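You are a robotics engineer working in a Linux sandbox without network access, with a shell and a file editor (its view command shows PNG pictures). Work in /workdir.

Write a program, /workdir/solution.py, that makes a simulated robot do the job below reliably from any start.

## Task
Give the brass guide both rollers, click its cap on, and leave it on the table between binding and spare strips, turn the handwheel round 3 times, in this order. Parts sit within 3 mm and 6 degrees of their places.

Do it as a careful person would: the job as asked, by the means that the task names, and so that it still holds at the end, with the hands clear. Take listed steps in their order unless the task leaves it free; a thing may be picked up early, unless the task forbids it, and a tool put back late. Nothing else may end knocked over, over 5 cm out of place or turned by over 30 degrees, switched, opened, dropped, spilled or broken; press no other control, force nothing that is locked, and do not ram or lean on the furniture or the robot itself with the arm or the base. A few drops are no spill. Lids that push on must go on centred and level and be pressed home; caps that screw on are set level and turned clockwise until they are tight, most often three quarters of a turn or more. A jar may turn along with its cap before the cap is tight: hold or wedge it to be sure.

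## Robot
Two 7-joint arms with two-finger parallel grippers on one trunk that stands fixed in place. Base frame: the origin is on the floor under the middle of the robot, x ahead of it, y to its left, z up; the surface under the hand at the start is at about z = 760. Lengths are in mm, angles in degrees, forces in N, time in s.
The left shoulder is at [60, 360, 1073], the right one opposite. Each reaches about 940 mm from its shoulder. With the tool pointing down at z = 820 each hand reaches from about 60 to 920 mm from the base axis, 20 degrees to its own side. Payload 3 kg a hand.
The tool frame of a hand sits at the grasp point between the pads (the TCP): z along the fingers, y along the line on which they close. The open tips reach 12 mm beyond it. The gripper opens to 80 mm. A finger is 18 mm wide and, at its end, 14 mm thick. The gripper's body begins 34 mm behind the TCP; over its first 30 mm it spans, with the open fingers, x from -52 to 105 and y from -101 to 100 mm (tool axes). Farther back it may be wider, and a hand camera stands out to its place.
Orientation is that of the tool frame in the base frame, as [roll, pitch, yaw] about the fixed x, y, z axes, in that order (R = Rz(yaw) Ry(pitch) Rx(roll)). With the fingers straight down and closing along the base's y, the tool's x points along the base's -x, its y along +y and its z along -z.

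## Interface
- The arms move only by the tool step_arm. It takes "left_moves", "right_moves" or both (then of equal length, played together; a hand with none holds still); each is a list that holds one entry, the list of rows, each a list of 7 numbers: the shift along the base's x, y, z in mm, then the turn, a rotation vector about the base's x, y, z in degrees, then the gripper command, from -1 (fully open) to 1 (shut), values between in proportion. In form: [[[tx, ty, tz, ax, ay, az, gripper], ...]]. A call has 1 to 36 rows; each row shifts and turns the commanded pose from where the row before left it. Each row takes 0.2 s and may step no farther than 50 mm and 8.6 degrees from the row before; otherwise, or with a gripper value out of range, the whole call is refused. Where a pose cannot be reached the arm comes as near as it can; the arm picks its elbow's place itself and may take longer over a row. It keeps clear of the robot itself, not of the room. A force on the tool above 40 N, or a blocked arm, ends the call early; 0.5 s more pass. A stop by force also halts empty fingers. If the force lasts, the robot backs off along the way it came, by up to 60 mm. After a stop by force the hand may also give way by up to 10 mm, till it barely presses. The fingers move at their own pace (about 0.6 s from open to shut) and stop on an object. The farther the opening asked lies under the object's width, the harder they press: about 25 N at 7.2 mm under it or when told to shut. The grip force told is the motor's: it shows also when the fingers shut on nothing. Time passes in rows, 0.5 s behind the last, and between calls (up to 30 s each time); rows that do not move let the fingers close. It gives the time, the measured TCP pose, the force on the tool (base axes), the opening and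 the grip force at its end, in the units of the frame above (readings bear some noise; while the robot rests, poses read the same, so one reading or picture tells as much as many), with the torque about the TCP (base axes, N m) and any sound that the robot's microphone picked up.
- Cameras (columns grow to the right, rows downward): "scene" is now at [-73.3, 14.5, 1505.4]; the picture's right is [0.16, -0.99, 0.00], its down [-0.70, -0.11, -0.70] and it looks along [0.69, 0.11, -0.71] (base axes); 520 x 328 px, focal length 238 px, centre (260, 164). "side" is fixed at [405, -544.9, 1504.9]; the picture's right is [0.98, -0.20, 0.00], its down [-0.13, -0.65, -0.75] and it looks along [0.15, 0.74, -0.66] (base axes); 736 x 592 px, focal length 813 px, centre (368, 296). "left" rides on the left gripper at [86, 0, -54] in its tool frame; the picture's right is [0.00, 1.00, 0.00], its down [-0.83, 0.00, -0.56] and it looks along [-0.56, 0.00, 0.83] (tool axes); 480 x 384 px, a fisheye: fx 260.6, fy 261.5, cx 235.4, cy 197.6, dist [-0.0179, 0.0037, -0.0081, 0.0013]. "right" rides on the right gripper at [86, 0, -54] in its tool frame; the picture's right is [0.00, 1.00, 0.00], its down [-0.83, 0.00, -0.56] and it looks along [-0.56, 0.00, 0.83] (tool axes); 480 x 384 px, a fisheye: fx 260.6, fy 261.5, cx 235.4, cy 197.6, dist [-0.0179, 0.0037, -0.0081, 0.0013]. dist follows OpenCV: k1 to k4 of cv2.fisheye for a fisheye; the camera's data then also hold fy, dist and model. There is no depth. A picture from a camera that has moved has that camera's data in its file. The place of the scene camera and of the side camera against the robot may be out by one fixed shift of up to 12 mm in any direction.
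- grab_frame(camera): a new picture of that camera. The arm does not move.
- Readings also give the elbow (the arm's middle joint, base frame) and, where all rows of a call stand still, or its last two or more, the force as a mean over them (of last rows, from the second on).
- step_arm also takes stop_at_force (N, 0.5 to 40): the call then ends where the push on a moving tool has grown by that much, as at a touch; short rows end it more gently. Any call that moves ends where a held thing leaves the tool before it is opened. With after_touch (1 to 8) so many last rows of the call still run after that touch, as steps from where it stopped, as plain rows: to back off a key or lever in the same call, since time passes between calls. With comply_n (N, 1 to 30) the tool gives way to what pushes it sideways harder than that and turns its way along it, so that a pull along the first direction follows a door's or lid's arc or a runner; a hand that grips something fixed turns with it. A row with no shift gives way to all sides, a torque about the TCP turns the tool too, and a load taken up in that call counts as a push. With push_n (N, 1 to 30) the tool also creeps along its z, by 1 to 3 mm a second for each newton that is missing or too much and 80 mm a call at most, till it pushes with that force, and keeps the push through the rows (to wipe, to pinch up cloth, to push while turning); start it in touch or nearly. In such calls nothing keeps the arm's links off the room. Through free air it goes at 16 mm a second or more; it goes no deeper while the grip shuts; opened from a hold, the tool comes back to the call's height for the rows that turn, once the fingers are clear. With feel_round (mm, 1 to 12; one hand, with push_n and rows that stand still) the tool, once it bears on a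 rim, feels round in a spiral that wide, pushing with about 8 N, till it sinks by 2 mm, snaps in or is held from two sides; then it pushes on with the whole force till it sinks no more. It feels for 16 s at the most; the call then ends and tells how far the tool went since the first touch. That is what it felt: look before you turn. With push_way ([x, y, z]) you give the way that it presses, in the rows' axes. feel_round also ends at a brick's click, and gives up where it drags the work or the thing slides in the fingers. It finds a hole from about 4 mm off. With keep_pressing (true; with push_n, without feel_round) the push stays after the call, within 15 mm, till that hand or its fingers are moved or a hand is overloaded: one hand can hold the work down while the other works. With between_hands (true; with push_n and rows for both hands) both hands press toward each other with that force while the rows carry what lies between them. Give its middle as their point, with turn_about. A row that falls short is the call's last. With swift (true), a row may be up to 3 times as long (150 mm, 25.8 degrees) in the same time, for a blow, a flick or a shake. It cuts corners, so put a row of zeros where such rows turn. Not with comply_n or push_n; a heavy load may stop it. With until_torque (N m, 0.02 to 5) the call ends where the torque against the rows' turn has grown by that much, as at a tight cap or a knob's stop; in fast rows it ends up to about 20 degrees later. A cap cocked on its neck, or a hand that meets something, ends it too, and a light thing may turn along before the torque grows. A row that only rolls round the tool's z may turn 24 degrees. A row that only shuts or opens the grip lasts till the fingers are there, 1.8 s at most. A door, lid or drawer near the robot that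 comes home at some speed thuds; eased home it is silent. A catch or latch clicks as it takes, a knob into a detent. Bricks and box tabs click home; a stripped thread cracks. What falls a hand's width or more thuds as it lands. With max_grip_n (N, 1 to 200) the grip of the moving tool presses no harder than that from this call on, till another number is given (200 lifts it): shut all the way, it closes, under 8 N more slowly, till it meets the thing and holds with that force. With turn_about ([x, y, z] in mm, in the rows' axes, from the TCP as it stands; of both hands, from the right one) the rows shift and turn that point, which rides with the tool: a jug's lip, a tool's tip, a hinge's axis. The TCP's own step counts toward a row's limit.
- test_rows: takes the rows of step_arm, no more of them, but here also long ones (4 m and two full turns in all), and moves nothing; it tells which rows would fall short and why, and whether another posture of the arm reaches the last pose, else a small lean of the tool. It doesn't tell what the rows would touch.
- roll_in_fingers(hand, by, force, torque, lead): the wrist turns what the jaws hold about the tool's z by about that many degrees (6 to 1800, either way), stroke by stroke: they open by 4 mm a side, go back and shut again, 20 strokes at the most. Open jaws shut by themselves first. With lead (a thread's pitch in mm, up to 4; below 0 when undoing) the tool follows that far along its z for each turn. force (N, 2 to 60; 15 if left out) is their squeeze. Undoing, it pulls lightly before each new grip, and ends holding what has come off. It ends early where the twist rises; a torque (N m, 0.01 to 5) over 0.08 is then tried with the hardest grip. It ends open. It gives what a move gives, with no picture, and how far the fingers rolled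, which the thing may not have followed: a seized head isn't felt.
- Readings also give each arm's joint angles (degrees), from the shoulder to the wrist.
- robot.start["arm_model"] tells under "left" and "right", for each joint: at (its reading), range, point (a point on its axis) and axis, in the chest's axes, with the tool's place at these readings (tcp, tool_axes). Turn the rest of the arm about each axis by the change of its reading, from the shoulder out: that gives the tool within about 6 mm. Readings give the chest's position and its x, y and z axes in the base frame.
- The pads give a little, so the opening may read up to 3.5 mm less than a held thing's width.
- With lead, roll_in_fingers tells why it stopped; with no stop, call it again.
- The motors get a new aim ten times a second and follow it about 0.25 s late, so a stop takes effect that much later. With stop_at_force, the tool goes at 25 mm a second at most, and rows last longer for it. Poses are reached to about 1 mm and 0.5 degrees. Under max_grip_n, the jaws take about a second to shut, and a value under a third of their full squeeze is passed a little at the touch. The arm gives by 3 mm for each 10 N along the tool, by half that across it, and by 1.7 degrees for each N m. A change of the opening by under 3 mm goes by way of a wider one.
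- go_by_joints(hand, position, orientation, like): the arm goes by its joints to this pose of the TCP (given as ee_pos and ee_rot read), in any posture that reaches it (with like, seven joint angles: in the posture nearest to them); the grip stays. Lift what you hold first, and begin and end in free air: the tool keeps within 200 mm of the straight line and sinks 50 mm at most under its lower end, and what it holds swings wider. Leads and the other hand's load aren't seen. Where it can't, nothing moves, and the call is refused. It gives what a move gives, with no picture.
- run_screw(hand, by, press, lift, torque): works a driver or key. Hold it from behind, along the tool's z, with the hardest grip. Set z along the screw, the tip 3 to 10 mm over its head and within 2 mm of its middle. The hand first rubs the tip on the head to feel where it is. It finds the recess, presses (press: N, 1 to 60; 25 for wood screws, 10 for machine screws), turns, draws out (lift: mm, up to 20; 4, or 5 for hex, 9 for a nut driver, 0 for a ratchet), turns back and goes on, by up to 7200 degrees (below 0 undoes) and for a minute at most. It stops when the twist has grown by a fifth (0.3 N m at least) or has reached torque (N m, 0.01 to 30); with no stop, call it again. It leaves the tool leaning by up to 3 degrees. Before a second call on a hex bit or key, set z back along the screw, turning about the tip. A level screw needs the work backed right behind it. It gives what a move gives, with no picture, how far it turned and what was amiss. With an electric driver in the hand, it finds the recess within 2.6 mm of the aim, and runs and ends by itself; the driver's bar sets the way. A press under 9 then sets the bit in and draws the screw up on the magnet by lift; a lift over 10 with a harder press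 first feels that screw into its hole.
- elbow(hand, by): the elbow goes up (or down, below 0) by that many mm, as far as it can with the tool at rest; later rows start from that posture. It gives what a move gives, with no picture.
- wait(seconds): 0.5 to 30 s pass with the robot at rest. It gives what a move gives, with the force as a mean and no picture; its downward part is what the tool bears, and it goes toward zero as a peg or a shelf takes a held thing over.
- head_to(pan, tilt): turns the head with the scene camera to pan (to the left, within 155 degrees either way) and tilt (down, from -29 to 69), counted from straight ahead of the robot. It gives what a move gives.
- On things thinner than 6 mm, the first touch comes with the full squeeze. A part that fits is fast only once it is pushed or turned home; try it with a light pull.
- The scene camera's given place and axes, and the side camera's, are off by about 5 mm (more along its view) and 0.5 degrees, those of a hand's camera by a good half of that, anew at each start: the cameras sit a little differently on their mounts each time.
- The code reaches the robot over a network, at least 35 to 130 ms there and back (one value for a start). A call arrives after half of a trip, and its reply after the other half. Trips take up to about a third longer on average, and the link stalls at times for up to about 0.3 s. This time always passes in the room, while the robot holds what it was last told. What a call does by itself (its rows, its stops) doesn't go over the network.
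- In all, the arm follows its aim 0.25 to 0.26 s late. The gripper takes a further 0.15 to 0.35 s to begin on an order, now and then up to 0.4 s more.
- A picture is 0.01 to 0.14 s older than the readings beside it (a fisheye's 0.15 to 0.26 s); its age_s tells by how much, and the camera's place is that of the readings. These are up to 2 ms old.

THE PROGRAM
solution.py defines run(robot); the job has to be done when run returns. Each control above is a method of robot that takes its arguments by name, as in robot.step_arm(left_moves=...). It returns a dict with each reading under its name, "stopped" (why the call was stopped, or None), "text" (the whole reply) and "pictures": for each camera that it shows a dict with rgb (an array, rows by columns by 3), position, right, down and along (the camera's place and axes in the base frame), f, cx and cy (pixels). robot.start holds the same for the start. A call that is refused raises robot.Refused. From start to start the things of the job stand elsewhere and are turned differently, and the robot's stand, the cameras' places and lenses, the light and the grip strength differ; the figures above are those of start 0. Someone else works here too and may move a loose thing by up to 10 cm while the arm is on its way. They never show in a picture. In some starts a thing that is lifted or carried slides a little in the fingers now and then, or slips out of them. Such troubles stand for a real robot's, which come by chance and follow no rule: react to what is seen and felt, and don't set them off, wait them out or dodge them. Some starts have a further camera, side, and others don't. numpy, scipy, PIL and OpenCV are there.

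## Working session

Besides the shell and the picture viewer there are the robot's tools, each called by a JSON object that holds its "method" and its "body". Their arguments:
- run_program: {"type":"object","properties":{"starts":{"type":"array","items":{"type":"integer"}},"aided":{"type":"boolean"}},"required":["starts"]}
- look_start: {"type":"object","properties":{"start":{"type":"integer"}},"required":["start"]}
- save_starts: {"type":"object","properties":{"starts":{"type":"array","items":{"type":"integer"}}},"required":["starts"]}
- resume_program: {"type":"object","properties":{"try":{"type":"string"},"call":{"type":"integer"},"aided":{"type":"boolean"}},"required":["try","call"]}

Start 0 reads:
t: 0.0
left_ee_pos: [547.3, 264.0, 1193.1]
left_ee_rot: [-180.0, 0.0, -180.0]
left_force: [0.1, 0.0, -0.1]
left_wrist_torque: [-0.01, 0.01, 0.03]
left_width: 79.9
left_grip_force: 0.0
left_joint angles: [5.6, -11.9, 5.1, 113.8, 1.1, 78.0, 10.3]
left_elbow: [73.6, 351.6, 1399.0]
right_ee_pos: [643.9, -173.7, 1173.0]
right_ee_rot: [-180.0, 0.0, -180.0]
right_force: [0.7, 0.4, 0.3]
right_wrist_torque: [-0.02, -0.01, 0.01]
right_width: 79.9
right_grip_force: 0.0
right_joint angles: [13.4, 9.3, 4.7, 91.6, -0.8, 79.1, 18.2]
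right_elbow: [185.1, -324.9, 1372.5]
chest position: [0.2, 0.1, 1073.0]
chest axes: [[1.0, 0.0, 0.0], [0.0, 1.0, 0.0], [0.0, 0.0, 1.0]]
head pan, tilt: [9.1, 45.4]
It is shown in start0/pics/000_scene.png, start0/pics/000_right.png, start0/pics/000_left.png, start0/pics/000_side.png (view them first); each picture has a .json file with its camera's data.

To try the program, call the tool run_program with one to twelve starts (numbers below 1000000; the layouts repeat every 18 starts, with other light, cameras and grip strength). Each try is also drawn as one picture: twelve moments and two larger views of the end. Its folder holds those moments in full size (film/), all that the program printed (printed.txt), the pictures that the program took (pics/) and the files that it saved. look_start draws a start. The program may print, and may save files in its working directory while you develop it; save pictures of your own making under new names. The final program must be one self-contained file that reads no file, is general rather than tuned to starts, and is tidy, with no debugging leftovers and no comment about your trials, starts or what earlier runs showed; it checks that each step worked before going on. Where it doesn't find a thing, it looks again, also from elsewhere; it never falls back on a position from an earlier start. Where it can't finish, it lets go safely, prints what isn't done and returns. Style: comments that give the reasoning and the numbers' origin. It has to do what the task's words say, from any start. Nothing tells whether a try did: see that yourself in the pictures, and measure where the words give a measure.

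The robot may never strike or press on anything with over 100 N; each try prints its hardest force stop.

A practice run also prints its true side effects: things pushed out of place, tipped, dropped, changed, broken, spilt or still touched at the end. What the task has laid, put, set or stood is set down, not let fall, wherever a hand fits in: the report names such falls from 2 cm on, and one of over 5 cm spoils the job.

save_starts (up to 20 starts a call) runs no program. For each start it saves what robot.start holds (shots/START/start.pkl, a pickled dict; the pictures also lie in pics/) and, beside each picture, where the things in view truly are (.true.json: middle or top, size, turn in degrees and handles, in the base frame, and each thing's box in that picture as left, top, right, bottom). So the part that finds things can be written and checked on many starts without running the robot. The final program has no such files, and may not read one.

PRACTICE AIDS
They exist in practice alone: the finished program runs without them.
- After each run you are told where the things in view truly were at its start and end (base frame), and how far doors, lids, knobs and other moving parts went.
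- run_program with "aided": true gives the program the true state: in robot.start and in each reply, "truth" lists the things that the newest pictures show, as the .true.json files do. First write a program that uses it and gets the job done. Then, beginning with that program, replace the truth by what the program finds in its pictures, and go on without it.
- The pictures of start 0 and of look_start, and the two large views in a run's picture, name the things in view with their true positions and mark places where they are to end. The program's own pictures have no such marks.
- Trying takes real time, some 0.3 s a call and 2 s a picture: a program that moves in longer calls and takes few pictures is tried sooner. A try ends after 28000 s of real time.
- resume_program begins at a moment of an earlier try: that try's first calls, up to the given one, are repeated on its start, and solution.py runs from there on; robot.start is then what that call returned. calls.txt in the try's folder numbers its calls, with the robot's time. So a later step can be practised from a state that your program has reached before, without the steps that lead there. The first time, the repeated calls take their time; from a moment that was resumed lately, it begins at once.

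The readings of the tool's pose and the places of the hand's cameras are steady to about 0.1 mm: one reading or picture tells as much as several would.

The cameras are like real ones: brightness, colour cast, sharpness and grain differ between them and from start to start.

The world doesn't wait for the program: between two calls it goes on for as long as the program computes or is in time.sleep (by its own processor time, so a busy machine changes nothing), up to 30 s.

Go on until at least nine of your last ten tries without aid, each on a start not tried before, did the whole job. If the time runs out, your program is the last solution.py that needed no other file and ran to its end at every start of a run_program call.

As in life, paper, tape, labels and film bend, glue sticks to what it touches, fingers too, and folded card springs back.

```bash
cd /workdir; ls -laR . | head -50; cat start0/pics/*.json; nproc; python3 -V
```

```text
.:
total 16
drwxr-xr-x  4 agent agent 4096 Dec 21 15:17 .
drwxr-xr-x 22 root  root  4096 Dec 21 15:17 ..
drwxr-xr-x  2 agent agent 4096 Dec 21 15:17 pics
drwxr-xr-x  3 agent agent 4096 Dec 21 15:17 start0

./pics:
total 8
drwxr-xr-x 2 agent agent 4096 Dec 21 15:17 .
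drwxr-xr-x 4 agent agent 4096 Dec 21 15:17 ..

./start0:
total 12
drwxr-xr-x 3 agent agent 4096 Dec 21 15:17 .
drwxr-xr-x 4 agent agent 4096 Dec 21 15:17 ..
drwxr-xr-x 2 agent agent 4096 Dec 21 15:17 pics

./start0/pics:
total 1384
drwxr-xr-x 2 agent agent   4096 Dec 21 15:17 .
drwxr-xr-x 3 agent agent   4096 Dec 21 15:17 ..
-rw-r--r-- 1 agent agent    272 Jan  1  1970 000_left.json
-rw-r--r-- 1 agent agent 270594 Jan  1  1970 000_left.png
-rw-r--r-- 1 agent agent    273 Jan  1  1970 000_right.json
-rw-r--r-- 1 agent agent 269274 Jan  1  1970 000_right.png
-rw-r--r-- 1 agent agent    195 Jan  1  1970 000_scene.json
-rw-r--r-- 1 agent agent 239719 Jan  1  1970 000_scene.png
-rw-r--r-- 1 agent agent    197 Jan  1  1970 000_side.json
-rw-r--r-- 1 agent agent 605005 Jan  1  1970 000_side.png
{"position": [461.8, 263.7, 1247.5], "right": [0.0008, 1.0, -0.0007], "down": [0.8267, -0.0003, 0.5626], "along": [0.5626, -0.0011, -0.8267], "f": 260.6, "cx": 235.4, "cy": 197.6, "fy": 261.5, "dist": [-0.0179, 0.0037, -0.0081, 0.0013], "model": "fisheye", "age_s": 0.233}{"position": [557.7, -174.5, 1227.0], "right": [0.0005, 1.0, -0.0006], "down": [0.8266, -0.0002, 0.5627], "along": [0.5627, -0.0009, -0.8266], "f": 260.6, "cx": 235.4, "cy": 197.6, "fy": 261.5, "dist": [-0.0179, 0.0037, -0.0081, 0.0013], "model": "fisheye", "age_s": 0.201}{"position": [-73.3, 14.5, 1505.4], "right": [0.1577, -0.9875, 0.0], "down": [-0.7036, -0.1124, -0.7017], "along": [0.6929, 0.1107, -0.7125], "f": 237.8, "cx": 260.0, "cy": 164.0, "age_s": 0.043}{"position": [405.0, -544.9, 1504.9], "right": [0.9795, -0.2014, 0.0], "down": [-0.1331, -0.6473, -0.7506], "along": [0.1512, 0.7352, -0.6608], "f": 813.3, "cx": 368.0, "cy": 296.0, "age_s": 0.088}2
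Python 3.13.15
```

View /workdir/start0/pics/000_scene.png

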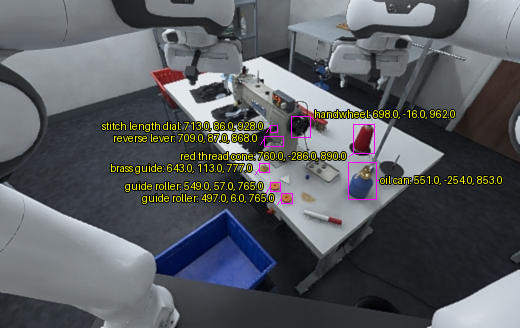

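View /workdir/start0/pics/000_side.png

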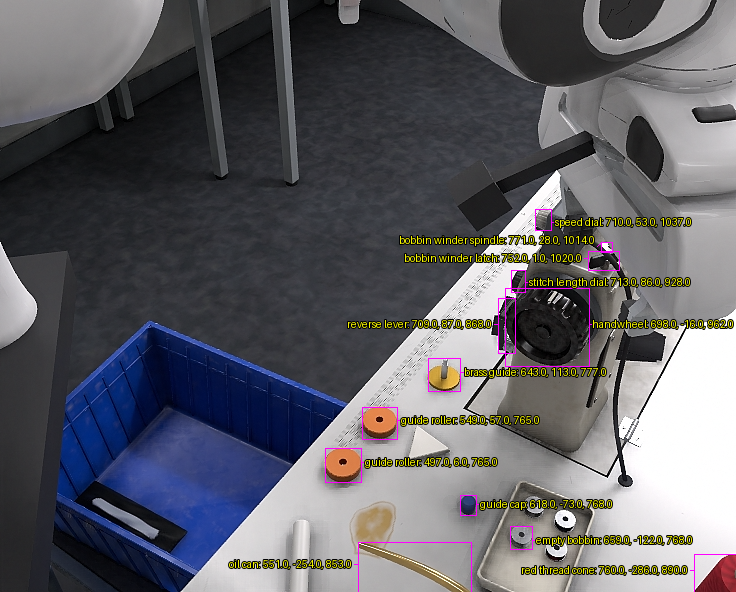

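View /workdir/start0/pics/000_left.png

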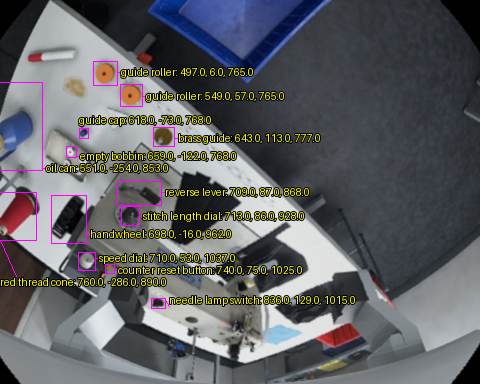

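View /workdir/start0/pics/000_right.png

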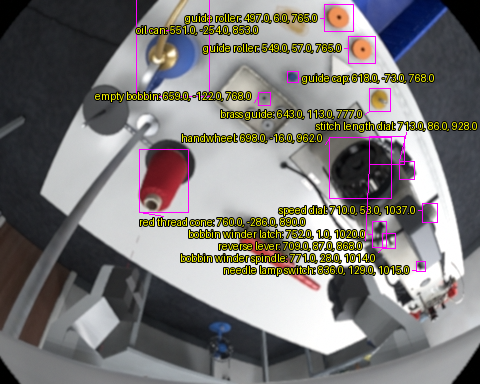

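{"method": "save_starts", "body": {"starts": [0,1,2,3,4,5,6,7,8,9,10,11,12,13,14,15,16,17]}}

```text
shots/0: start.pkl, pics/000_scene.true.json, pics/000_right.true.json, pics/000_left.true.json, pics/000_side.true.json
shots/1: start.pkl, pics/000_scene.true.json, pics/000_right.true.json, pics/000_left.true.json, pics/000_side.true.json
shots/2: start.pkl, pics/000_scene.true.json, pics/000_right.true.json, pics/000_left.true.json, pics/000_side.true.json
shots/3: start.pkl, pics/000_scene.true.json, pics/000_right.true.json, pics/000_left.true.json, pics/000_side.true.json
shots/4: start.pkl, pics/000_scene.true.json, pics/000_right.true.json, pics/000_left.true.json, pics/000_side.true.json
shots/5: start.pkl, pics/000_scene.true.json, pics/000_right.true.json, pics/000_left.true.json, pics/000_side.true.json
shots/6: start.pkl, pics/000_scene.true.json, pics/000_right.true.json, pics/000_left.true.json, pics/000_side.true.json
shots/7: start.pkl, pics/000_scene.true.json, pics/000_right.true.json, pics/000_left.true.json, pics/000_side.true.json
shots/8: start.pkl, pics/000_scene.true.json, pics/000_right.true.json, pics/000_left.true.json, pics/000_side.true.json
shots/9: start.pkl, pics/000_scene.true.json, pics/000_right.true.json, pics/000_left.true.json, pics/000_side.true.json
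shots/10: start.pkl, pics/000_scene.true.json, pics/000_right.true.json, pics/000_left.true.json, pics/000_side.true.json
shots/11: start.pkl, pics/000_scene.true.json, pics/000_right.true.json, pics/000_left.true.json, pics/000_side.true.json
shots/12: start.pkl, pics/000_scene.true.json, pics/000_right.true.json, pics/000_left.true.json, pics/000_side.true.json
shots/13: start.pkl, pics/000_scene.true.json, pics/000_right.true.json, pics/000_left.true.json, pics/000_side.true.json
shots/14: start.pkl, pics/000_scene.true.json, pics/000_right.true.json, pics/000_left.true.json, pics/000_side.true.json
shots/15: start.pkl, pics/000_scene.true.json, pics/000_right.true.json, pics/000_left.true.json, pics/000_side.true.json
shots/16: start.pkl, pics/000_scene.true.json, pics/000_right.true.json, pics/000_left.true.json, pics/000_side.true.json
shots/17: start.pkl, pics/000_scene.true.json, pics/000_right.true.json, pics/000_left.true.json, pics/000_side.true.json
```

```bash
cd /workdir; ls -R shots/0; cat shots/0/pics/*.true.json; free -g; pip list 2>/dev/null
```

```text
shots/0:
pics
start.pkl

shots/0/pics:
000_left.json
000_left.png
000_left.true.json
000_right.json
000_right.png
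000_right.true.json
000_scene.json
000_scene.png
000_scene.true.json
000_side.json
000_side.png
000_side.true.json
{"time_s": 0.0, "things": [{"name": "table between binding and spare strips", "top": [856.0, 332.0, 760.0], "size": [72.0, 90.0], "yaw": -135.0}, {"name": "brass guide", "centre": [643.0, 113.0, 777.0], "size": [40.0, 40.0, 35.0], "yaw": -159.0, "tilt": 0, "foot_top_z": [760.0, 795.0], "box": [153, 127, 174, 146]}, {"name": "guide roller", "centre": [549.0, 57.0, 765.0], "size": [40.0, 40.0, 11.0], "yaw": -114.0, "tilt": 0, "foot_top_z": [760.0, 771.0], "box": [120, 84, 142, 106]}, {"name": "guide roller", "centre": [497.0, 6.0, 765.0], "size": [40.0, 40.0, 11.0], "yaw": -121.0, "tilt": 0, "foot_top_z": [760.0, 771.0], "box": [93, 61, 117, 85]}, {"name": "guide cap", "centre": [618.0, -73.0, 768.0], "size": [16.0, 16.0, 16.0], "yaw": -143.0, "tilt": 0, "foot_top_z": [760.0, 776.0], "box": [79, 128, 88, 138]}, {"name": "handwheel", "centre": [698.0, -16.0, 962.0], "handles": [[695.0, -19.0, 962.0]], "moves": "turns", "axis": [-0.71, -0.71, 0.0], "pivot": [697.0, -18.0, 962.0], "now": 0.0, "shut_open": [0.0, 360.0], "box": [51, 195, 86, 243]}, {"name": "bobbin winder latch", "centre": [752.0, 1.0, 1020.0], "handles": [[742.0, -1.0, 1024.0]], "moves": "turns", "axis": [0.0, 0.0, 1.0], "pivot": [754.0, 1.0, 1016.0], "now": -35.0, "shut_open": [-35.0, 10.0]}, {"name": "speed dial", "centre": [710.0, 53.0, 1037.0], "handles": [[709.0, 53.0, 1037.0]], "moves": "turns", "axis": [0.71, -0.71, 0.0], "pivot": [709.0, 53.0, 1037.0], "now": 0.0, "shut_open": [-90.0, 90.0], "box": [78, 252, 95, 270]}, {"name": "bobbin winder spindle", "centre": [771.0, 28.0, 1014.0], "moves": "turns", "axis": [0.0, 0.0, 1.0], "pivot": [771.0, 28.0, 1012.0], "now": 0.0, "shut_open": [0.0,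 360.0]}, {"name": "counter reset button", "centre": [740.0, 75.0, 1025.0], "handles": [[738.0, 77.0, 1025.0]], "moves": "slides", "axis": [0.71, -0.71, 0.0], "now": -0.0, "shut_open": [0.0, 3.0], "box": [105, 264, 114, 273]}, {"name": "red thread cone", "centre": [760.0, -286.0, 890.0], "size": [68.0, 68.0, 120.0], "yaw": -135.0, "tilt": 0, "foot_top_z": [830.0, 950.0], "box": [-3, 192, 36, 240]}, {"name": "stitch length dial", "centre": [713.0, 86.0, 928.0], "handles": [[713.0, 86.0, 928.0]], "moves": "turns", "axis": [0.71, -0.71, 0.0], "pivot": [713.0, 86.0, 928.0], "now": -15.0, "shut_open": [-105.0, 105.0], "box": [121, 206, 139, 225]}, {"name": "needle lamp switch", "centre": [836.0, 129.0, 1015.0], "handles": [[836.0, 129.0, 1018.0]], "moves": "turns", "axis": [0.0, 0.0, 1.0], "pivot": [836.0, 129.0, 1013.0], "now": -40.0, "shut_open": [-40.0, 40.0], "box": [151, 298, 165, 308]}, {"name": "oil can", "centre": [551.0, -254.0, 853.0], "size": [186.0, 78.0, 186.0], "yaw": -35.0, "tilt": 0, "foot_top_z": [760.0, 946.0], "handles": [[626.0, -307.0, 820.0]], "box": [-32, 82, 42, 170]}, {"name": "reverse lever", "centre": [709.0, 87.0, 868.0], "handles": [[718.0, 105.0, 871.0]], "moves": "turns", "axis": [-0.71, 0.71, 0.0], "pivot": [695.0, 52.0, 868.0], "now": -0.0, "shut_open": [0.0, 25.0], "box": [117, 181, 161, 205]}, {"name": "empty bobbin", "centre": [659.0, -122.0, 768.0], "size": [21.0, 18.0, 9.0], "yaw": -135.0, "tilt": 0, "foot_top_z": [764.0, 773.0], "box": [66, 146, 76, 157]}]}{"time_s": 0.0, "things": [{"name": "table between binding and spare strips", "top": [856.0, 332.0, 760.0], "size": [72.0, 90.0], "yaw": -135.0}, {"name": "brass guide", "centre": [643.0, 113.0, 777.0], "size": [40.0, 40.0, 35.0], "yaw": -159.0, "tilt": 0, "foot_top_z": [760.0, 795.0],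 "box": [369, 88, 390, 111]}, {"name": "guide roller", "centre": [549.0, 57.0, 765.0], "size": [40.0, 40.0, 11.0], "yaw": -114.0, "tilt": 0, "foot_top_z": [760.0, 771.0], "box": [348, 36, 375, 63]}, {"name": "guide roller", "centre": [497.0, 6.0, 765.0], "size": [40.0, 40.0, 11.0], "yaw": -121.0, "tilt": 0, "foot_top_z": [760.0, 771.0], "box": [324, 4, 353, 31]}, {"name": "guide cap", "centre": [618.0, -73.0, 768.0], "size": [16.0, 16.0, 16.0], "yaw": -143.0, "tilt": 0, "foot_top_z": [760.0, 776.0], "box": [287, 71, 298, 82]}, {"name": "handwheel", "centre": [698.0, -16.0, 962.0], "handles": [[695.0, -19.0, 962.0]], "moves": "turns", "axis": [-0.71, -0.71, 0.0], "pivot": [697.0, -18.0, 962.0], "now": 0.0, "shut_open": [0.0, 360.0], "box": [329, 137, 391, 198]}, {"name": "bobbin winder latch", "centre": [752.0, 1.0, 1020.0], "handles": [[742.0, -1.0, 1024.0]], "moves": "turns", "axis": [0.0, 0.0, 1.0], "pivot": [754.0, 1.0, 1016.0], "now": -35.0, "shut_open": [-35.0, 10.0], "box": [372, 221, 386, 247]}, {"name": "speed dial", "centre": [710.0, 53.0, 1037.0], "handles": [[709.0, 53.0, 1037.0]], "moves": "turns", "axis": [0.71, -0.71, 0.0], "pivot": [709.0, 53.0, 1037.0], "now": 0.0, "shut_open": [-90.0, 90.0], "box": [422, 203, 437, 222]}, {"name": "bobbin winder spindle", "centre": [771.0, 28.0, 1014.0], "moves": "turns", "axis": [0.0, 0.0, 1.0], "pivot": [771.0, 28.0, 1012.0], "now": 0.0, "shut_open": [0.0, 360.0], "box": [382, 233, 395, 248]}, {"name": "counter reset button", "centre": [740.0, 75.0, 1025.0], "handles": [[738.0, 77.0, 1025.0]], "moves": "slides", "axis": [0.71, -0.71, 0.0], "now": -0.0, "shut_open": [0.0, 3.0]}, {"name": "red thread cone", "centre": [760.0, -286.0, 890.0], "size": [68.0, 68.0, 120.0], "yaw": -135.0, "tilt": 0, "foot_top_z": [830.0, 950.0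], "box": [139, 149, 188, 212]}, {"name": "stitch length dial", "centre": [713.0, 86.0, 928.0], "handles": [[713.0, 86.0, 928.0]], "moves": "turns", "axis": [0.71, -0.71, 0.0], "pivot": [713.0, 86.0, 928.0], "now": -15.0, "shut_open": [-105.0, 105.0], "box": [399, 161, 414, 179]}, {"name": "needle lamp switch", "centre": [836.0, 129.0, 1015.0], "handles": [[836.0, 129.0, 1018.0]], "moves": "turns", "axis": [0.0, 0.0, 1.0], "pivot": [836.0, 129.0, 1013.0], "now": -40.0, "shut_open": [-40.0, 40.0], "box": [416, 261, 425, 271]}, {"name": "oil can", "centre": [551.0, -254.0, 853.0], "size": [186.0, 78.0, 186.0], "yaw": -35.0, "tilt": 0, "foot_top_z": [760.0, 946.0], "handles": [[626.0, -307.0, 820.0]], "box": [136, -31, 209, 96]}, {"name": "reverse lever", "centre": [709.0, 87.0, 868.0], "handles": [[718.0, 105.0, 871.0]], "moves": "turns", "axis": [-0.71, 0.71, 0.0], "pivot": [695.0, 52.0, 868.0], "now": -0.0, "shut_open": [0.0, 25.0], "box": [369, 136, 404, 164]}, {"name": "empty bobbin", "centre": [659.0, -122.0, 768.0], "size": [21.0, 18.0, 9.0], "yaw": -135.0, "tilt": 0, "foot_top_z": [764.0, 773.0], "box": [258, 92, 270, 105]}]}{"time_s": 0.0, "things": [{"name": "table between binding and spare strips", "top": [856.0, 332.0, 760.0], "size": [72.0, 90.0], "yaw": -135.0}, {"name": "brass guide", "centre": [643.0, 113.0, 777.0], "size": [40.0, 40.0, 35.0], "yaw": -159.0, "tilt": 0, "foot_top_z": [760.0, 795.0], "box": [259, 163, 269, 172]}, {"name": "guide roller", "centre": [549.0, 57.0, 765.0], "size": [40.0, 40.0, 11.0], "yaw": -114.0, "tilt": 0, "foot_top_z": [760.0, 771.0], "box": [270, 182, 280, 191]}, {"name": "guide roller", "centre": [497.0, 6.0, 765.0], "size": [40.0, 40.0, 11.0], "yaw": -121.0, "tilt": 0, "foot_top_z": [760.0, 771.0], "box": [281, 193, 292, 203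]}, {"name": "guide cap", "centre": [618.0, -73.0, 768.0], "size": [16.0, 16.0, 16.0], "yaw": -143.0, "tilt": 0, "foot_top_z": [760.0, 776.0]}, {"name": "handwheel", "centre": [698.0, -16.0, 962.0], "handles": [[695.0, -19.0, 962.0]], "moves": "turns", "axis": [-0.71, -0.71, 0.0], "pivot": [697.0, -18.0, 962.0], "now": 0.0, "shut_open": [0.0, 360.0], "box": [291, 116, 310, 137]}, {"name": "bobbin winder latch", "centre": [752.0, 1.0, 1020.0], "handles": [[742.0, -1.0, 1024.0]], "moves": "turns", "axis": [0.0, 0.0, 1.0], "pivot": [754.0, 1.0, 1016.0], "now": -35.0, "shut_open": [-35.0, 10.0]}, {"name": "speed dial", "centre": [710.0, 53.0, 1037.0], "handles": [[709.0, 53.0, 1037.0]], "moves": "turns", "axis": [0.71, -0.71, 0.0], "pivot": [709.0, 53.0, 1037.0], "now": 0.0, "shut_open": [-90.0, 90.0]}, {"name": "bobbin winder spindle", "centre": [771.0, 28.0, 1014.0], "moves": "turns", "axis": [0.0, 0.0, 1.0], "pivot": [771.0, 28.0, 1012.0], "now": 0.0, "shut_open": [0.0, 360.0]}, {"name": "counter reset button", "centre": [740.0, 75.0, 1025.0], "handles": [[738.0, 77.0, 1025.0]], "moves": "slides", "axis": [0.71, -0.71, 0.0], "now": -0.0, "shut_open": [0.0, 3.0]}, {"name": "red thread cone", "centre": [760.0, -286.0, 890.0], "size": [68.0, 68.0, 120.0], "yaw": -135.0, "tilt": 0, "foot_top_z": [830.0, 950.0], "box": [353, 124, 374, 153]}, {"name": "stitch length dial", "centre": [713.0, 86.0, 928.0], "handles": [[713.0, 86.0, 928.0]], "moves": "turns", "axis": [0.71, -0.71, 0.0], "pivot": [713.0, 86.0, 928.0], "now": -15.0, "shut_open": [-105.0, 105.0], "box": [270, 125, 277, 132]}, {"name": "needle lamp switch", "centre": [836.0, 129.0, 1015.0], "handles": [[836.0, 129.0, 1018.0]], "moves": "turns", "axis": [0.0, 0.0, 1.0], "pivot": [836.0, 129.0, 1013.0], "now": -40.0, "shut_open":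 [-40.0, 40.0]}, {"name": "oil can", "centre": [551.0, -254.0, 853.0], "size": [186.0, 78.0, 186.0], "yaw": -35.0, "tilt": 0, "foot_top_z": [760.0, 946.0], "handles": [[626.0, -307.0, 820.0]], "box": [348, 162, 376, 199]}, {"name": "reverse lever", "centre": [709.0, 87.0, 868.0], "handles": [[718.0, 105.0, 871.0]], "moves": "turns", "axis": [-0.71, 0.71, 0.0], "pivot": [695.0, 52.0, 868.0], "now": -0.0, "shut_open": [0.0, 25.0], "box": [264, 136, 283, 146]}, {"name": "empty bobbin", "centre": [659.0, -122.0, 768.0], "size": [21.0, 18.0, 9.0], "yaw": -135.0, "tilt": 0, "foot_top_z": [764.0, 773.0]}]}{"time_s": 0.0, "things": [{"name": "table between binding and spare strips", "top": [856.0, 332.0, 760.0], "size": [72.0, 90.0], "yaw": -135.0}, {"name": "brass guide", "centre": [643.0, 113.0, 777.0], "size": [40.0, 40.0, 35.0], "yaw": -159.0, "tilt": 0, "foot_top_z": [760.0, 795.0], "box": [428, 358, 460, 391]}, {"name": "guide roller", "centre": [549.0, 57.0, 765.0], "size": [40.0, 40.0, 11.0], "yaw": -114.0, "tilt": 0, "foot_top_z": [760.0, 771.0], "box": [362, 407, 397, 439]}, {"name": "guide roller", "centre": [497.0, 6.0, 765.0], "size": [40.0, 40.0, 11.0], "yaw": -121.0, "tilt": 0, "foot_top_z": [760.0, 771.0], "box": [325, 448, 361, 482]}, {"name": "guide cap", "centre": [618.0, -73.0, 768.0], "size": [16.0, 16.0, 16.0], "yaw": -143.0, "tilt": 0, "foot_top_z": [760.0, 776.0], "box": [460, 495, 476, 515]}, {"name": "handwheel", "centre": [698.0, -16.0, 962.0], "handles": [[695.0, -19.0, 962.0]], "moves": "turns", "axis": [-0.71, -0.71, 0.0], "pivot": [697.0, -18.0, 962.0], "now": 0.0, "shut_open": [0.0, 360.0], "box": [505, 288, 589, 366]}, {"name": "bobbin winder latch", "centre": [752.0, 1.0, 1020.0], "handles": [[742.0, -1.0, 1024.0]], "moves": "turns", "axis": [0.0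, 0.0, 1.0], "pivot": [754.0, 1.0, 1016.0], "now": -35.0, "shut_open": [-35.0, 10.0], "box": [588, 251, 619, 270]}, {"name": "speed dial", "centre": [710.0, 53.0, 1037.0], "handles": [[709.0, 53.0, 1037.0]], "moves": "turns", "axis": [0.71, -0.71, 0.0], "pivot": [709.0, 53.0, 1037.0], "now": 0.0, "shut_open": [-90.0, 90.0], "box": [535, 209, 551, 230]}, {"name": "bobbin winder spindle", "centre": [771.0, 28.0, 1014.0], "moves": "turns", "axis": [0.0, 0.0, 1.0], "pivot": [771.0, 28.0, 1012.0], "now": 0.0, "shut_open": [0.0, 360.0], "box": [601, 242, 612, 252]}, {"name": "counter reset button", "centre": [740.0, 75.0, 1025.0], "handles": [[738.0, 77.0, 1025.0]], "moves": "slides", "axis": [0.71, -0.71, 0.0], "now": -0.0, "shut_open": [0.0, 3.0]}, {"name": "red thread cone", "centre": [760.0, -286.0, 890.0], "size": [68.0, 68.0, 120.0], "yaw": -135.0, "tilt": 0, "foot_top_z": [830.0, 950.0], "box": [694, 554, 736, 592]}, {"name": "stitch length dial", "centre": [713.0, 86.0, 928.0], "handles": [[713.0, 86.0, 928.0]], "moves": "turns", "axis": [0.71, -0.71, 0.0], "pivot": [713.0, 86.0, 928.0], "now": -15.0, "shut_open": [-105.0, 105.0], "box": [511, 270, 525, 292]}, {"name": "needle lamp switch", "centre": [836.0, 129.0, 1015.0], "handles": [[836.0, 129.0, 1018.0]], "moves": "turns", "axis": [0.0, 0.0, 1.0], "pivot": [836.0, 129.0, 1013.0], "now": -40.0, "shut_open": [-40.0, 40.0]}, {"name": "oil can", "centre": [551.0, -254.0, 853.0], "size": [186.0, 78.0, 186.0], "yaw": -35.0, "tilt": 0, "foot_top_z": [760.0, 946.0], "handles": [[626.0, -307.0, 820.0]], "box": [358, 542, 471, 592]}, {"name": "reverse lever", "centre": [709.0, 87.0, 868.0], "handles": [[718.0, 105.0, 871.0]], "moves": "turns", "axis": [-0.71, 0.71, 0.0], "pivot": [695.0, 52.0, 868.0], "now": -0.0, "shut_open":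 [0.0, 25.0], "box": [498, 298, 515, 353]}, {"name": "empty bobbin", "centre": [659.0, -122.0, 768.0], "size": [21.0, 18.0, 9.0], "yaw": -135.0, "tilt": 0, "foot_top_z": [764.0, 773.0], "box": [510, 526, 532, 549]}]}               total        used        free      shared  buff/cache   available
Mem:               3           0           3           0           0           3
Swap:              0           0           0
```

```bash
cd /workdir; cat > summ.py <<'E'
import json,glob,pickle,numpy as np
for s in range(18):
    T={}
    for f in glob.glob(f'shots/{s}/pics/*.true.json'):
        for t in json.load(open(f))['things']:
            k=t['name']
            if k=='guide roller': k+=str(t['centre'])
            T[k]=t
    st=pickle.load(open(f'shots/{s}/start.pkl','rb'))
    print('--',s,list(st['pictures']), st['left_ee_pos'],st['right_ee_pos'],st.get('head pan, tilt'))
    for k in sorted(T):
        t=T[k]
        if any(w in k for w in ['table','guide','handwheel','oil','cone']):
            print('   ',t['name'],t.get('centre',t.get('top')),t.get('size'),t.get('yaw'),t.get('axis',''),t.get('pivot',''), t.get('now',''))
print(st.keys()); print(st['arm_model']); print(st['text'])
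E
python3 summ.py; python3 -c "
import cv2,scipy,numpy;print(cv2.__version__,scipy.__version__,numpy.__version__)
import matplotlib"
```

```text
-- 0 ['scene', 'right', 'left', 'side'] [547.3, 264.0, 1193.1] [643.9, -173.7, 1173.0] [9.1, 45.4]
    brass guide [643.0, 113.0, 777.0] [40.0, 40.0, 35.0] -159.0   
    guide cap [618.0, -73.0, 768.0] [16.0, 16.0, 16.0] -143.0   
    guide roller [497.0, 6.0, 765.0] [40.0, 40.0, 11.0] -121.0   
    guide roller [549.0, 57.0, 765.0] [40.0, 40.0, 11.0] -114.0   
    handwheel [698.0, -16.0, 962.0] None None [-0.71, -0.71, 0.0] [697.0, -18.0, 962.0] 0.0
    oil can [551.0, -254.0, 853.0] [186.0, 78.0, 186.0] -35.0   
    red thread cone [760.0, -286.0, 890.0] [68.0, 68.0, 120.0] -135.0   
    table between binding and spare strips [856.0, 332.0, 760.0] [72.0, 90.0] -135.0   
-- 1 ['scene', 'right', 'left', 'side'] [638.1, 272.8, 1144.9] [509.2, -263.8, 1198.1] [1.4, 41.8]
    brass guide [676.0, 72.0, 777.0] [40.0, 40.0, 35.0] -140.0   
    guide cap [547.0, -94.0, 768.0] [16.0, 16.0, 16.0] -147.0   
    guide roller [535.0, -34.0, 765.0] [40.0, 40.0, 11.0] -155.0   
    guide roller [604.0, 34.0, 765.0] [40.0, 40.0, 11.0] -141.0   
    handwheel [734.0, -51.0, 962.0] None None [-0.71, -0.71, 0.0] [732.0, -53.0, 962.0] 0.0
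    table between binding and spare strips [891.0, 297.0, 760.0] [72.0, 90.0] -135.0   
-- 2 ['scene', 'right', 'left', 'side'] [557.3, 275.4, 1118.0] [538.1, -230.2, 1142.4] [1.5, 43.9]
    brass guide [668.0, 153.0, 777.0] [40.0, 40.0, 35.0] -57.0   
    guide cap [534.0, -58.0, 768.0] [16.0, 16.0, 16.0] -21.0   
    guide roller [470.0, -20.0, 765.0] [40.0, 40.0, 11.0] -141.0   
    guide roller [546.0, 52.0, 765.0] [40.0, 40.0, 11.0] -132.0   
    handwheel [698.0, -16.0, 962.0] None None [-0.71, -0.71, 0.0] [697.0, -18.0, 962.0] 0.0
    oil can [551.0, -254.0, 853.0] [186.0, 78.0, 186.0] -35.0   
    red thread cone [760.0, -286.0, 890.0] [68.0, 68.0, 120.0] -135.0   
    table between binding and spare strips [856.0, 332.0, 760.0] [72.0, 90.0] -135.0   
-- 3 ['scene', 'right', 'left', 'side'] [545.7, 264.1, 1168.9] [653.6, -215.9, 1127.4] [3.8, 45.0]
    brass guide [567.0, 74.0, 777.0] [40.0, 40.0, 35.0] -140.0   
    guide cap [586.0, -91.0, 768.0] [16.0, 16.0, 16.0] -136.0   
    guide roller [447.0, -53.0, 765.0] [40.0, 40.0, 11.0] -142.0   
    guide roller [493.0, 0.0, 765.0] [40.0, 40.0, 11.0] -143.0   
    handwheel [663.0, -51.0, 962.0] None None [-0.71, -0.71, 0.0] [661.0, -53.0, 962.0] 0.0
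    oil can [516.0, -290.0, 853.0] [186.0, 78.0, 186.0] -35.0   
    red thread cone [725.0, -322.0, 890.0] [68.0, 68.0, 120.0] -135.0   
    table between binding and spare strips [820.0, 297.0, 760.0] [72.0, 90.0] -135.0   
-- 4 ['scene', 'right', 'left', 'side'] [568.2, 287.7, 1197.4] [534.4, -226.3, 1117.8] [7.9, 47.1]
    brass guide [582.0, 77.0, 777.0] [40.0, 40.0, 35.0] -104.0   
    guide cap [522.0, -118.0, 768.0] [16.0, 16.0, 16.0] -157.0   
    guide roller [446.0, -66.0, 765.0] [40.0, 40.0, 11.0] 16.0   
    guide roller [505.0, 6.0, 765.0] [40.0, 40.0, 11.0] -135.0   
    handwheel [663.0, -51.0, 962.0] None None [-0.71, -0.71, 0.0] [661.0, -53.0, 962.0] 0.0
    oil can [516.0, -290.0, 853.0] [186.0, 78.0, 186.0] -35.0   
    red thread cone [725.0, -322.0, 890.0] [68.0, 68.0, 120.0] -135.0   
    table between binding and spare strips [820.0, 297.0, 760.0] [72.0, 90.0] -135.0   
-- 5 ['scene', 'right', 'left', 'side'] [600.6, 276.5, 1180.1] [472.8, -213.3, 1143.6] [6.4, 44.2]
    brass guide [542.0, 62.0, 777.0] [40.0, 40.0, 35.0] -137.0   
    guide cap [622.0, -68.0, 768.0] [16.0, 16.0, 16.0] -112.0   
    guide roller [498.0, 13.0, 765.0] [40.0, 40.0, 11.0] -138.0   
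    guide roller [544.0, -109.0, 765.0] [40.0, 40.0, 11.0] -153.0   
    handwheel [663.0, -51.0, 962.0] None None [-0.71, -0.71, 0.0] [661.0, -53.0, 962.0] 0.0
    oil can [516.0, -290.0, 853.0] [186.0, 78.0, 186.0] -35.0   
    table between binding and spare strips [820.0, 297.0, 760.0] [72.0, 90.0] -135.0   
-- 6 ['scene', 'right', 'left', 'side'] [482.7, 231.4, 1161.9] [568.2, -233.6, 1125.9] [2.2, 42.4]
    brass guide [615.0, 50.0, 777.0] [40.0, 40.0, 35.0] -113.0   
    guide cap [629.0, -141.0, 768.0] [16.0, 16.0, 16.0] -129.0   
    guide roller [523.0, -60.0, 765.0] [40.0, 40.0, 11.0] -158.0   
    guide roller [570.0, -4.0, 765.0] [40.0, 40.0, 11.0] -135.0   
    handwheel [734.0, -51.0, 962.0] None None [-0.71, -0.71, 0.0] [732.0, -53.0, 962.0] 0.0
    oil can [587.0, -290.0, 853.0] [186.0, 78.0, 186.0] -35.0   
    red thread cone [795.0, -322.0, 890.0] [68.0, 68.0, 120.0] -135.0   
    table between binding and spare strips [891.0, 297.0, 760.0] [72.0, 90.0] -135.0   
-- 7 ['scene', 'right', 'left', 'side'] [490.0, 375.8, 1193.7] [644.1, -61.2, 1132.3] [9.2, 42.1]
    brass guide [696.0, 266.0, 777.0] [40.0, 40.0, 35.0] -112.0   
    guide cap [564.0, 128.0, 768.0] [16.0, 16.0, 16.0] -165.0   
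    guide roller [509.0, 80.0, 765.0] [40.0, 40.0, 11.0] -124.0   
    guide roller [589.0, 170.0, 765.0] [40.0, 40.0, 11.0] -135.0   
    handwheel [734.0, 90.0, 962.0] None None [-0.71, -0.71, 0.0] [732.0, 88.0, 962.0] 0.0
    oil can [587.0, -148.0, 853.0] [186.0, 78.0, 186.0] -35.0   
    red thread cone [795.0, -180.0, 890.0] [68.0, 68.0, 120.0] -135.0   
    table between binding and spare strips [891.0, 438.0, 760.0] [72.0, 90.0] -135.0   
-- 8 ['scene', 'right', 'left', 'side'] [570.0, 242.0, 1158.5] [494.9, -223.4, 1176.9] [7.3, 44.0]
    brass guide [651.0, 142.0, 777.0] [40.0, 40.0, 35.0] 32.0   
    guide cap [573.0, -95.0, 768.0] [16.0, 16.0, 16.0] -101.0   
    guide roller [489.0, -5.0, 765.0] [40.0, 40.0, 11.0] -127.0   
    guide roller [525.0, 46.0, 765.0] [40.0, 40.0, 11.0] -132.0   
    handwheel [698.0, -16.0, 962.0] None None [-0.71, -0.71, 0.0] [697.0, -18.0, 962.0] 0.0
    oil can [551.0, -254.0, 853.0] [186.0, 78.0, 186.0] -35.0   
    red thread cone [760.0, -286.0, 890.0] [68.0, 68.0, 120.0] -135.0   
    table between binding and spare strips [856.0, 333.0, 760.0] [72.0, 90.0] -135.0   
-- 9 ['scene', 'right', 'left', 'side'] [457.3, 266.8, 1099.1] [618.4, -223.7, 1155.1] [2.8, 41.5]
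    brass guide [727.0, 133.0, 777.0] [40.0, 40.0, 35.0] 174.0   
    guide cap [622.0, -54.0, 768.0] [16.0, 16.0, 16.0] -138.0   
    guide roller [564.0, -12.0, 765.0] [40.0, 40.0, 11.0] -152.0   
    guide roller [605.0, 39.0, 765.0] [40.0, 40.0, 11.0] -146.0   
    handwheel [769.0, -16.0, 962.0] None None [-0.71, -0.71, 0.0] [767.0, -18.0, 962.0] 0.0
    oil can [622.0, -254.0, 853.0] [186.0, 78.0, 186.0] -35.0   
    red thread cone [831.0, -286.0, 890.0] [68.0, 68.0, 120.0] -135.0   
    table between binding and spare strips [926.0, 333.0, 760.0] [72.0, 90.0] -135.0   
-- 10 ['scene', 'right', 'left', 'side'] [558.8, 249.5, 1153.8] [629.3, -165.3, 1131.9] [7.3, 45.4]
    brass guide [546.0, 113.0, 777.0] [40.0, 40.0, 35.0] -123.0   
    guide cap [506.0, -16.0, 768.0] [16.0, 16.0, 16.0] -126.0   
    guide roller [443.0, 20.0, 765.0] [40.0, 40.0, 11.0] 40.0   
    guide roller [486.0, 70.0, 765.0] [40.0, 40.0, 11.0] -97.0   
    handwheel [663.0, 20.0, 962.0] None None [-0.71, -0.71, 0.0] [661.0, 18.0, 962.0] 0.0
    oil can [516.0, -219.0, 853.0] [186.0, 78.0, 186.0] -35.0   
    red thread cone [725.0, -251.0, 890.0] [68.0, 68.0, 120.0] -135.0   
    table between binding and spare strips [820.0, 368.0, 760.0] [72.0, 90.0] -135.0   
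-- 11 ['scene', 'right', 'left', 'side'] [595.1, 277.1, 1119.1] [524.6, -180.2, 1155.4] [4.0, 43.0]
    brass guide [671.0, 139.0, 777.0] [40.0, 40.0, 35.0] -39.0   
    guide cap [519.0, 8.0, 768.0] [16.0, 16.0, 16.0] -126.0   
    guide roller [493.0, -49.0, 765.0] [40.0, 40.0, 11.0] -136.0   
    guide roller [581.0, -83.0, 765.0] [40.0, 40.0, 11.0] -132.0   
    handwheel [698.0, -16.0, 962.0] None None [-0.71, -0.71, 0.0] [697.0, -18.0, 962.0] 0.0
    oil can [551.0, -254.0, 853.0] [186.0, 78.0, 186.0] -35.0   
    table between binding and spare strips [856.0, 332.0, 760.0] [72.0, 90.0] -135.0   
-- 12 ['scene', 'right', 'left', 'side'] [597.6, 256.5, 1120.7] [503.1, -176.8, 1111.8] [7.8, 47.6]
    brass guide [617.0, 122.0, 777.0] [40.0, 40.0, 35.0] -120.0   
    guide cap [553.0, -92.0, 768.0] [16.0, 16.0, 16.0] -139.0   
    guide roller [447.0, -71.0, 765.0] [40.0, 40.0, 11.0] -146.0   
    guide roller [484.0, 5.0, 765.0] [40.0, 40.0, 11.0] -131.0   
    handwheel [663.0, -51.0, 962.0] None None [-0.71, -0.71, 0.0] [661.0, -53.0, 962.0] 0.0
    oil can [516.0, -290.0, 853.0] [186.0, 78.0, 186.0] -35.0   
    table between binding and spare strips [820.0, 297.0, 760.0] [72.0, 90.0] -135.0   
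-- 13 ['scene', 'right', 'left', 'side'] [471.2, 257.5, 1121.6] [520.2, -133.2, 1126.4] [7.5, 44.8]
    brass guide [638.0, 184.0, 777.0] [40.0, 40.0, 35.0] -122.0   
    guide cap [516.0, -14.0, 768.0] [16.0, 16.0, 16.0] -39.0   
    guide roller [469.0, 42.0, 765.0] [40.0, 40.0, 11.0] -143.0   
    guide roller [513.0, 95.0, 765.0] [40.0, 40.0, 11.0] -129.0   
    handwheel [663.0, 19.0, 962.0] None None [-0.71, -0.71, 0.0] [661.0, 18.0, 962.0] 0.0
    oil can [516.0, -219.0, 853.0] [186.0, 78.0, 186.0] -35.0   
    red thread cone [725.0, -251.0, 890.0] [68.0, 68.0, 120.0] -135.0   
    table between binding and spare strips [820.0, 368.0, 760.0] [72.0, 90.0] -135.0   
-- 14 ['scene', 'right', 'left', 'side'] [577.2, 356.4, 1152.4] [535.6, -128.5, 1189.8] [11.9, 47.0]
    brass guide [576.0, 142.0, 777.0] [40.0, 40.0, 35.0] -160.0   
    guide cap [610.0, 2.0, 768.0] [16.0, 16.0, 16.0] -156.0   
    guide roller [443.0, 9.0, 765.0] [40.0, 40.0, 11.0] -108.0   
    guide roller [503.0, 93.0, 765.0] [40.0, 40.0, 11.0] -136.0   
    handwheel [663.0, 19.0, 962.0] None None [-0.71, -0.71, 0.0] [661.0, 18.0, 962.0] 0.0
    red thread cone [725.0, -251.0, 890.0] [68.0, 68.0, 120.0] -135.0   
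    table between binding and spare strips [820.0, 368.0, 760.0] [72.0, 90.0] -135.0   
-- 15 ['scene', 'right', 'left', 'side'] [513.3, 356.6, 1135.0] [631.8, -205.7, 1146.9] [7.5, 43.9]
    brass guide [649.0, 216.0, 777.0] [40.0, 40.0, 35.0] -150.0   
    guide cap [585.0, -27.0, 768.0] [16.0, 16.0, 16.0] -151.0   
    guide roller [489.0, 57.0, 765.0] [40.0, 40.0, 11.0] -120.0   
    guide roller [559.0, 140.0, 765.0] [40.0, 40.0, 11.0] -141.0   
    handwheel [698.0, 55.0, 962.0] None None [-0.71, -0.71, 0.0] [696.0, 53.0, 962.0] 0.0
    oil can [551.0, -184.0, 853.0] [186.0, 78.0, 186.0] -35.0   
    red thread cone [760.0, -216.0, 890.0] [68.0, 68.0, 120.0] -135.0   
    table between binding and spare strips [856.0, 403.0, 760.0] [72.0, 90.0] -135.0   
-- 16 ['scene', 'right', 'left', 'side'] [538.1, 291.6, 1115.0] [516.7, -198.5, 1147.2] [9.2, 43.4]
    brass guide [600.0, 115.0, 777.0] [40.0, 40.0, 35.0] 110.0   
    guide cap [666.0, -17.0, 768.0] [16.0, 16.0, 16.0] -141.0   
    guide roller [500.0, 15.0, 765.0] [40.0, 40.0, 11.0] -140.0   
    guide roller [556.0, 64.0, 765.0] [40.0, 40.0, 11.0] -122.0   
    handwheel [734.0, 20.0, 962.0] None None [-0.71, -0.71, 0.0] [732.0, 18.0, 962.0] 0.0
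    oil can [587.0, -219.0, 853.0] [186.0, 78.0, 186.0] -35.0   
    red thread cone [796.0, -251.0, 890.0] [68.0, 68.0, 120.0] -135.0   
    table between binding and spare strips [891.0, 368.0, 760.0] [72.0, 90.0] -135.0   
-- 17 ['scene', 'right', 'left', 'side'] [547.3, 429.1, 1182.6] [527.5, -84.2, 1177.2] [12.0, 44.7]
    brass guide [607.0, 240.0, 777.0] [40.0, 40.0, 35.0] -118.0   
    guide cap [488.0, 47.0, 768.0] [16.0, 16.0, 16.0] -134.0   
    guide roller [454.0, 116.0, 765.0] [40.0, 40.0, 11.0] -136.0   
    guide roller [526.0, 166.0, 765.0] [40.0, 40.0, 11.0] -133.0   
    handwheel [663.0, 90.0, 962.0] None None [-0.71, -0.71, 0.0] [661.0, 89.0, 962.0] 0.0
    oil can [516.0, -148.0, 853.0] [186.0, 78.0, 186.0] -35.0   
    red thread cone [725.0, -180.0, 890.0] [68.0, 68.0, 120.0] -135.0   
    table between binding and spare strips [820.0, 439.0, 760.0] [72.0, 90.0] -135.0   
dict_keys(['stopped', 'text', 't', 'left_ee_pos', 'left_ee_rot', 'left_force', 'left_wrist_torque', 'left_width', 'left_grip_force', 'left_joint angles', 'left_elbow', 'right_ee_pos', 'right_ee_rot', 'right_force', 'right_wrist_torque', 'right_width', 'right_grip_force', 'right_joint angles', 'right_elbow', 'chest position', 'chest axes', 'head pan, tilt', 'pictures', 'arm_model'])
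{'left': {'at': [-6.12, -12.61, -1.75, 116.16, -0.39, 76.45, -7.72], 'range': [[-164.0, 164.0], [-99.0, 99.0], [-164.0, 164.0], [6.0, 174.0], [-164.0, 164.0], [-33.0, 179.0], [-209.0, 119.0]], 'point': [[60.0, 360.0, 0.0], [60.0, 360.0, 0.0], [-8.6, 352.6, 308.4], [71.2, 363.7, 326.4], [460.2, 417.1, 316.6], [460.2, 417.1, 316.6], [547.4, 429.0, 209.6]], 'axis': [[0.0, 0.0, -1.0], [-0.1066, 0.9943, 0.0], [0.217, 0.0233, -0.9759], [-0.1361, 0.9907, -0.0067], [-0.9633, -0.1308, 0.2344], [-0.1346, 0.9909, 0.0], [0.0002, 0.0, 1.0]], 'slides': [False, False, False, False, False, False, False], 'tcp': [547.3, 429.0, 109.6], 'tool_axes': [[-1.0, -0.0002, 0.0002], [-0.0002, 1.0, 0.0], [-0.0002, 0.0, -1.0]]}, 'right': {'at': [25.56, -3.68, 4.82, 107.16, 0.32, 76.51, 30.28], 'range': [[-164.0, 164.0], [-99.0, 99.0], [-164.0, 164.0], [6.0, 174.0], [-164.0, 164.0], [-33.0, 179.0], [-209.0, 119.0]], 'point': [[60.0, -360.0, 0.0], [60.0, -360.0, 0.0], [41.7, -368.7, 315.3], [112.7, -327.1, 320.6], [451.5, -128.6, 311.2], [451.5, -128.6, 311.2], [527.5, -84.3, 204.2]], 'axis': [[0.0, 0.0, 1.0], [-0.4315, 0.9021, 0.0], [-0.0579, -0.0277, 0.9979], [-0.5056, 0.8628, -0.0054], [0.8396, 0.4905, -0.2334], [-0.5044, 0.8634, 0.0], [-0.0001, -0.0001, -1.0]], 'slides': [False, False, False, False, False, False, False], 'tcp': [527.5, -84.3, 104.2], 'tool_axes': [[-1.0, -0.0003, 0.0001], [-0.0003, 1.0, -0.0001], [-0.0001, -0.0001, -1.0]]}}
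t: 0.0
left_ee_pos: [547.3, 429.1, 1182.6]
left_ee_rot: [-180.0, 0.0, -180.0]
left_force: [0.3, 0.5, 1.0]
left_wrist_torque: [0.0, 0.01, 0.01]
left_width: 79.9
left_grip_force: 0.0
left_joint angles: [-6.1, -12.6, -1.7, 116.2, -0.4, 76.5, -7.7]
left_elbow: [73.1, 366.6, 1398.8]
right_ee_pos: [527.5, -84.2, 1177.2]
right_ee_rot: [-180.0, 0.0, -180.0]
right_force: [1.0, 0.2, 0.9]
right_wrist_torque: [0.04, 0.0, 0.0]
right_width: 80.0
right_grip_force: 0.1
right_joint angles: [25.6, -3.7, 4.8, 107.2, 0.3, 76.5, 30.3]
right_elbow: [114.1, -323.0, 1392.0]
chest position: [-0.3, -0.0, 1073.1]
chest axes: [[1.0, 0.0002, 0.0], [-0.0002, 1.0, 0.0], [0.0, 0.0, 1.0]]
head pan, tilt: [12.0, 44.7]
4.12.0 1.16.1 2.3.5Traceback (most recent call last):
  File "<string>", line 3, in <module>
    import matplotlib
ModuleNotFoundError: No module named 'matplotlib'
```

```bash
cd /workdir; cat > mont.py <<'E'
import sys,cv2,numpy as np
def mont(files,cols,out,scale=1.0,labels=None):
    ims=[cv2.imread(f) if isinstance(f,str) else f for f in files]
    ims=[cv2.resize(i,None,fx=scale,fy=scale,interpolation=cv2.INTER_CUBIC) for i in ims]
    h=max(i.shape[0] for i in ims);w=max(i.shape[1] for i in ims)
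    rows=(len(ims)+cols-1)//cols
    M=np.zeros((rows*h,cols*w,3),np.uint8)
    for k,i in enumerate(ims):
        i=i.copy()
        l=labels[k] if labels else (files[k][-28:] if isinstance(files[k],str) else str(k))
        cv2.putText(i,l,(3,12),0,0.4,(0,255,255),1)
        M[k//cols*h:k//cols*h+i.shape[0],k%cols*w:k%cols*w+i.shape[1]]=i
    cv2.imwrite(out,M)
if __name__=='__main__':
    mont(sys.argv[4:],int(sys.argv[2]),sys.argv[1],float(sys.argv[3]))
E
mkdir -p v; python3 mont.py v/a.png 3 1 $(for s in 0 1 2 3 4 5 6 7 8 9 10 11; do echo shots/$s/pics/000_scene.png; done);  python3 mont.py v/b.png 2 2 shots/0/pics/000_left.png shots/0/pics/000_right.png
```

```text
(no output)
```

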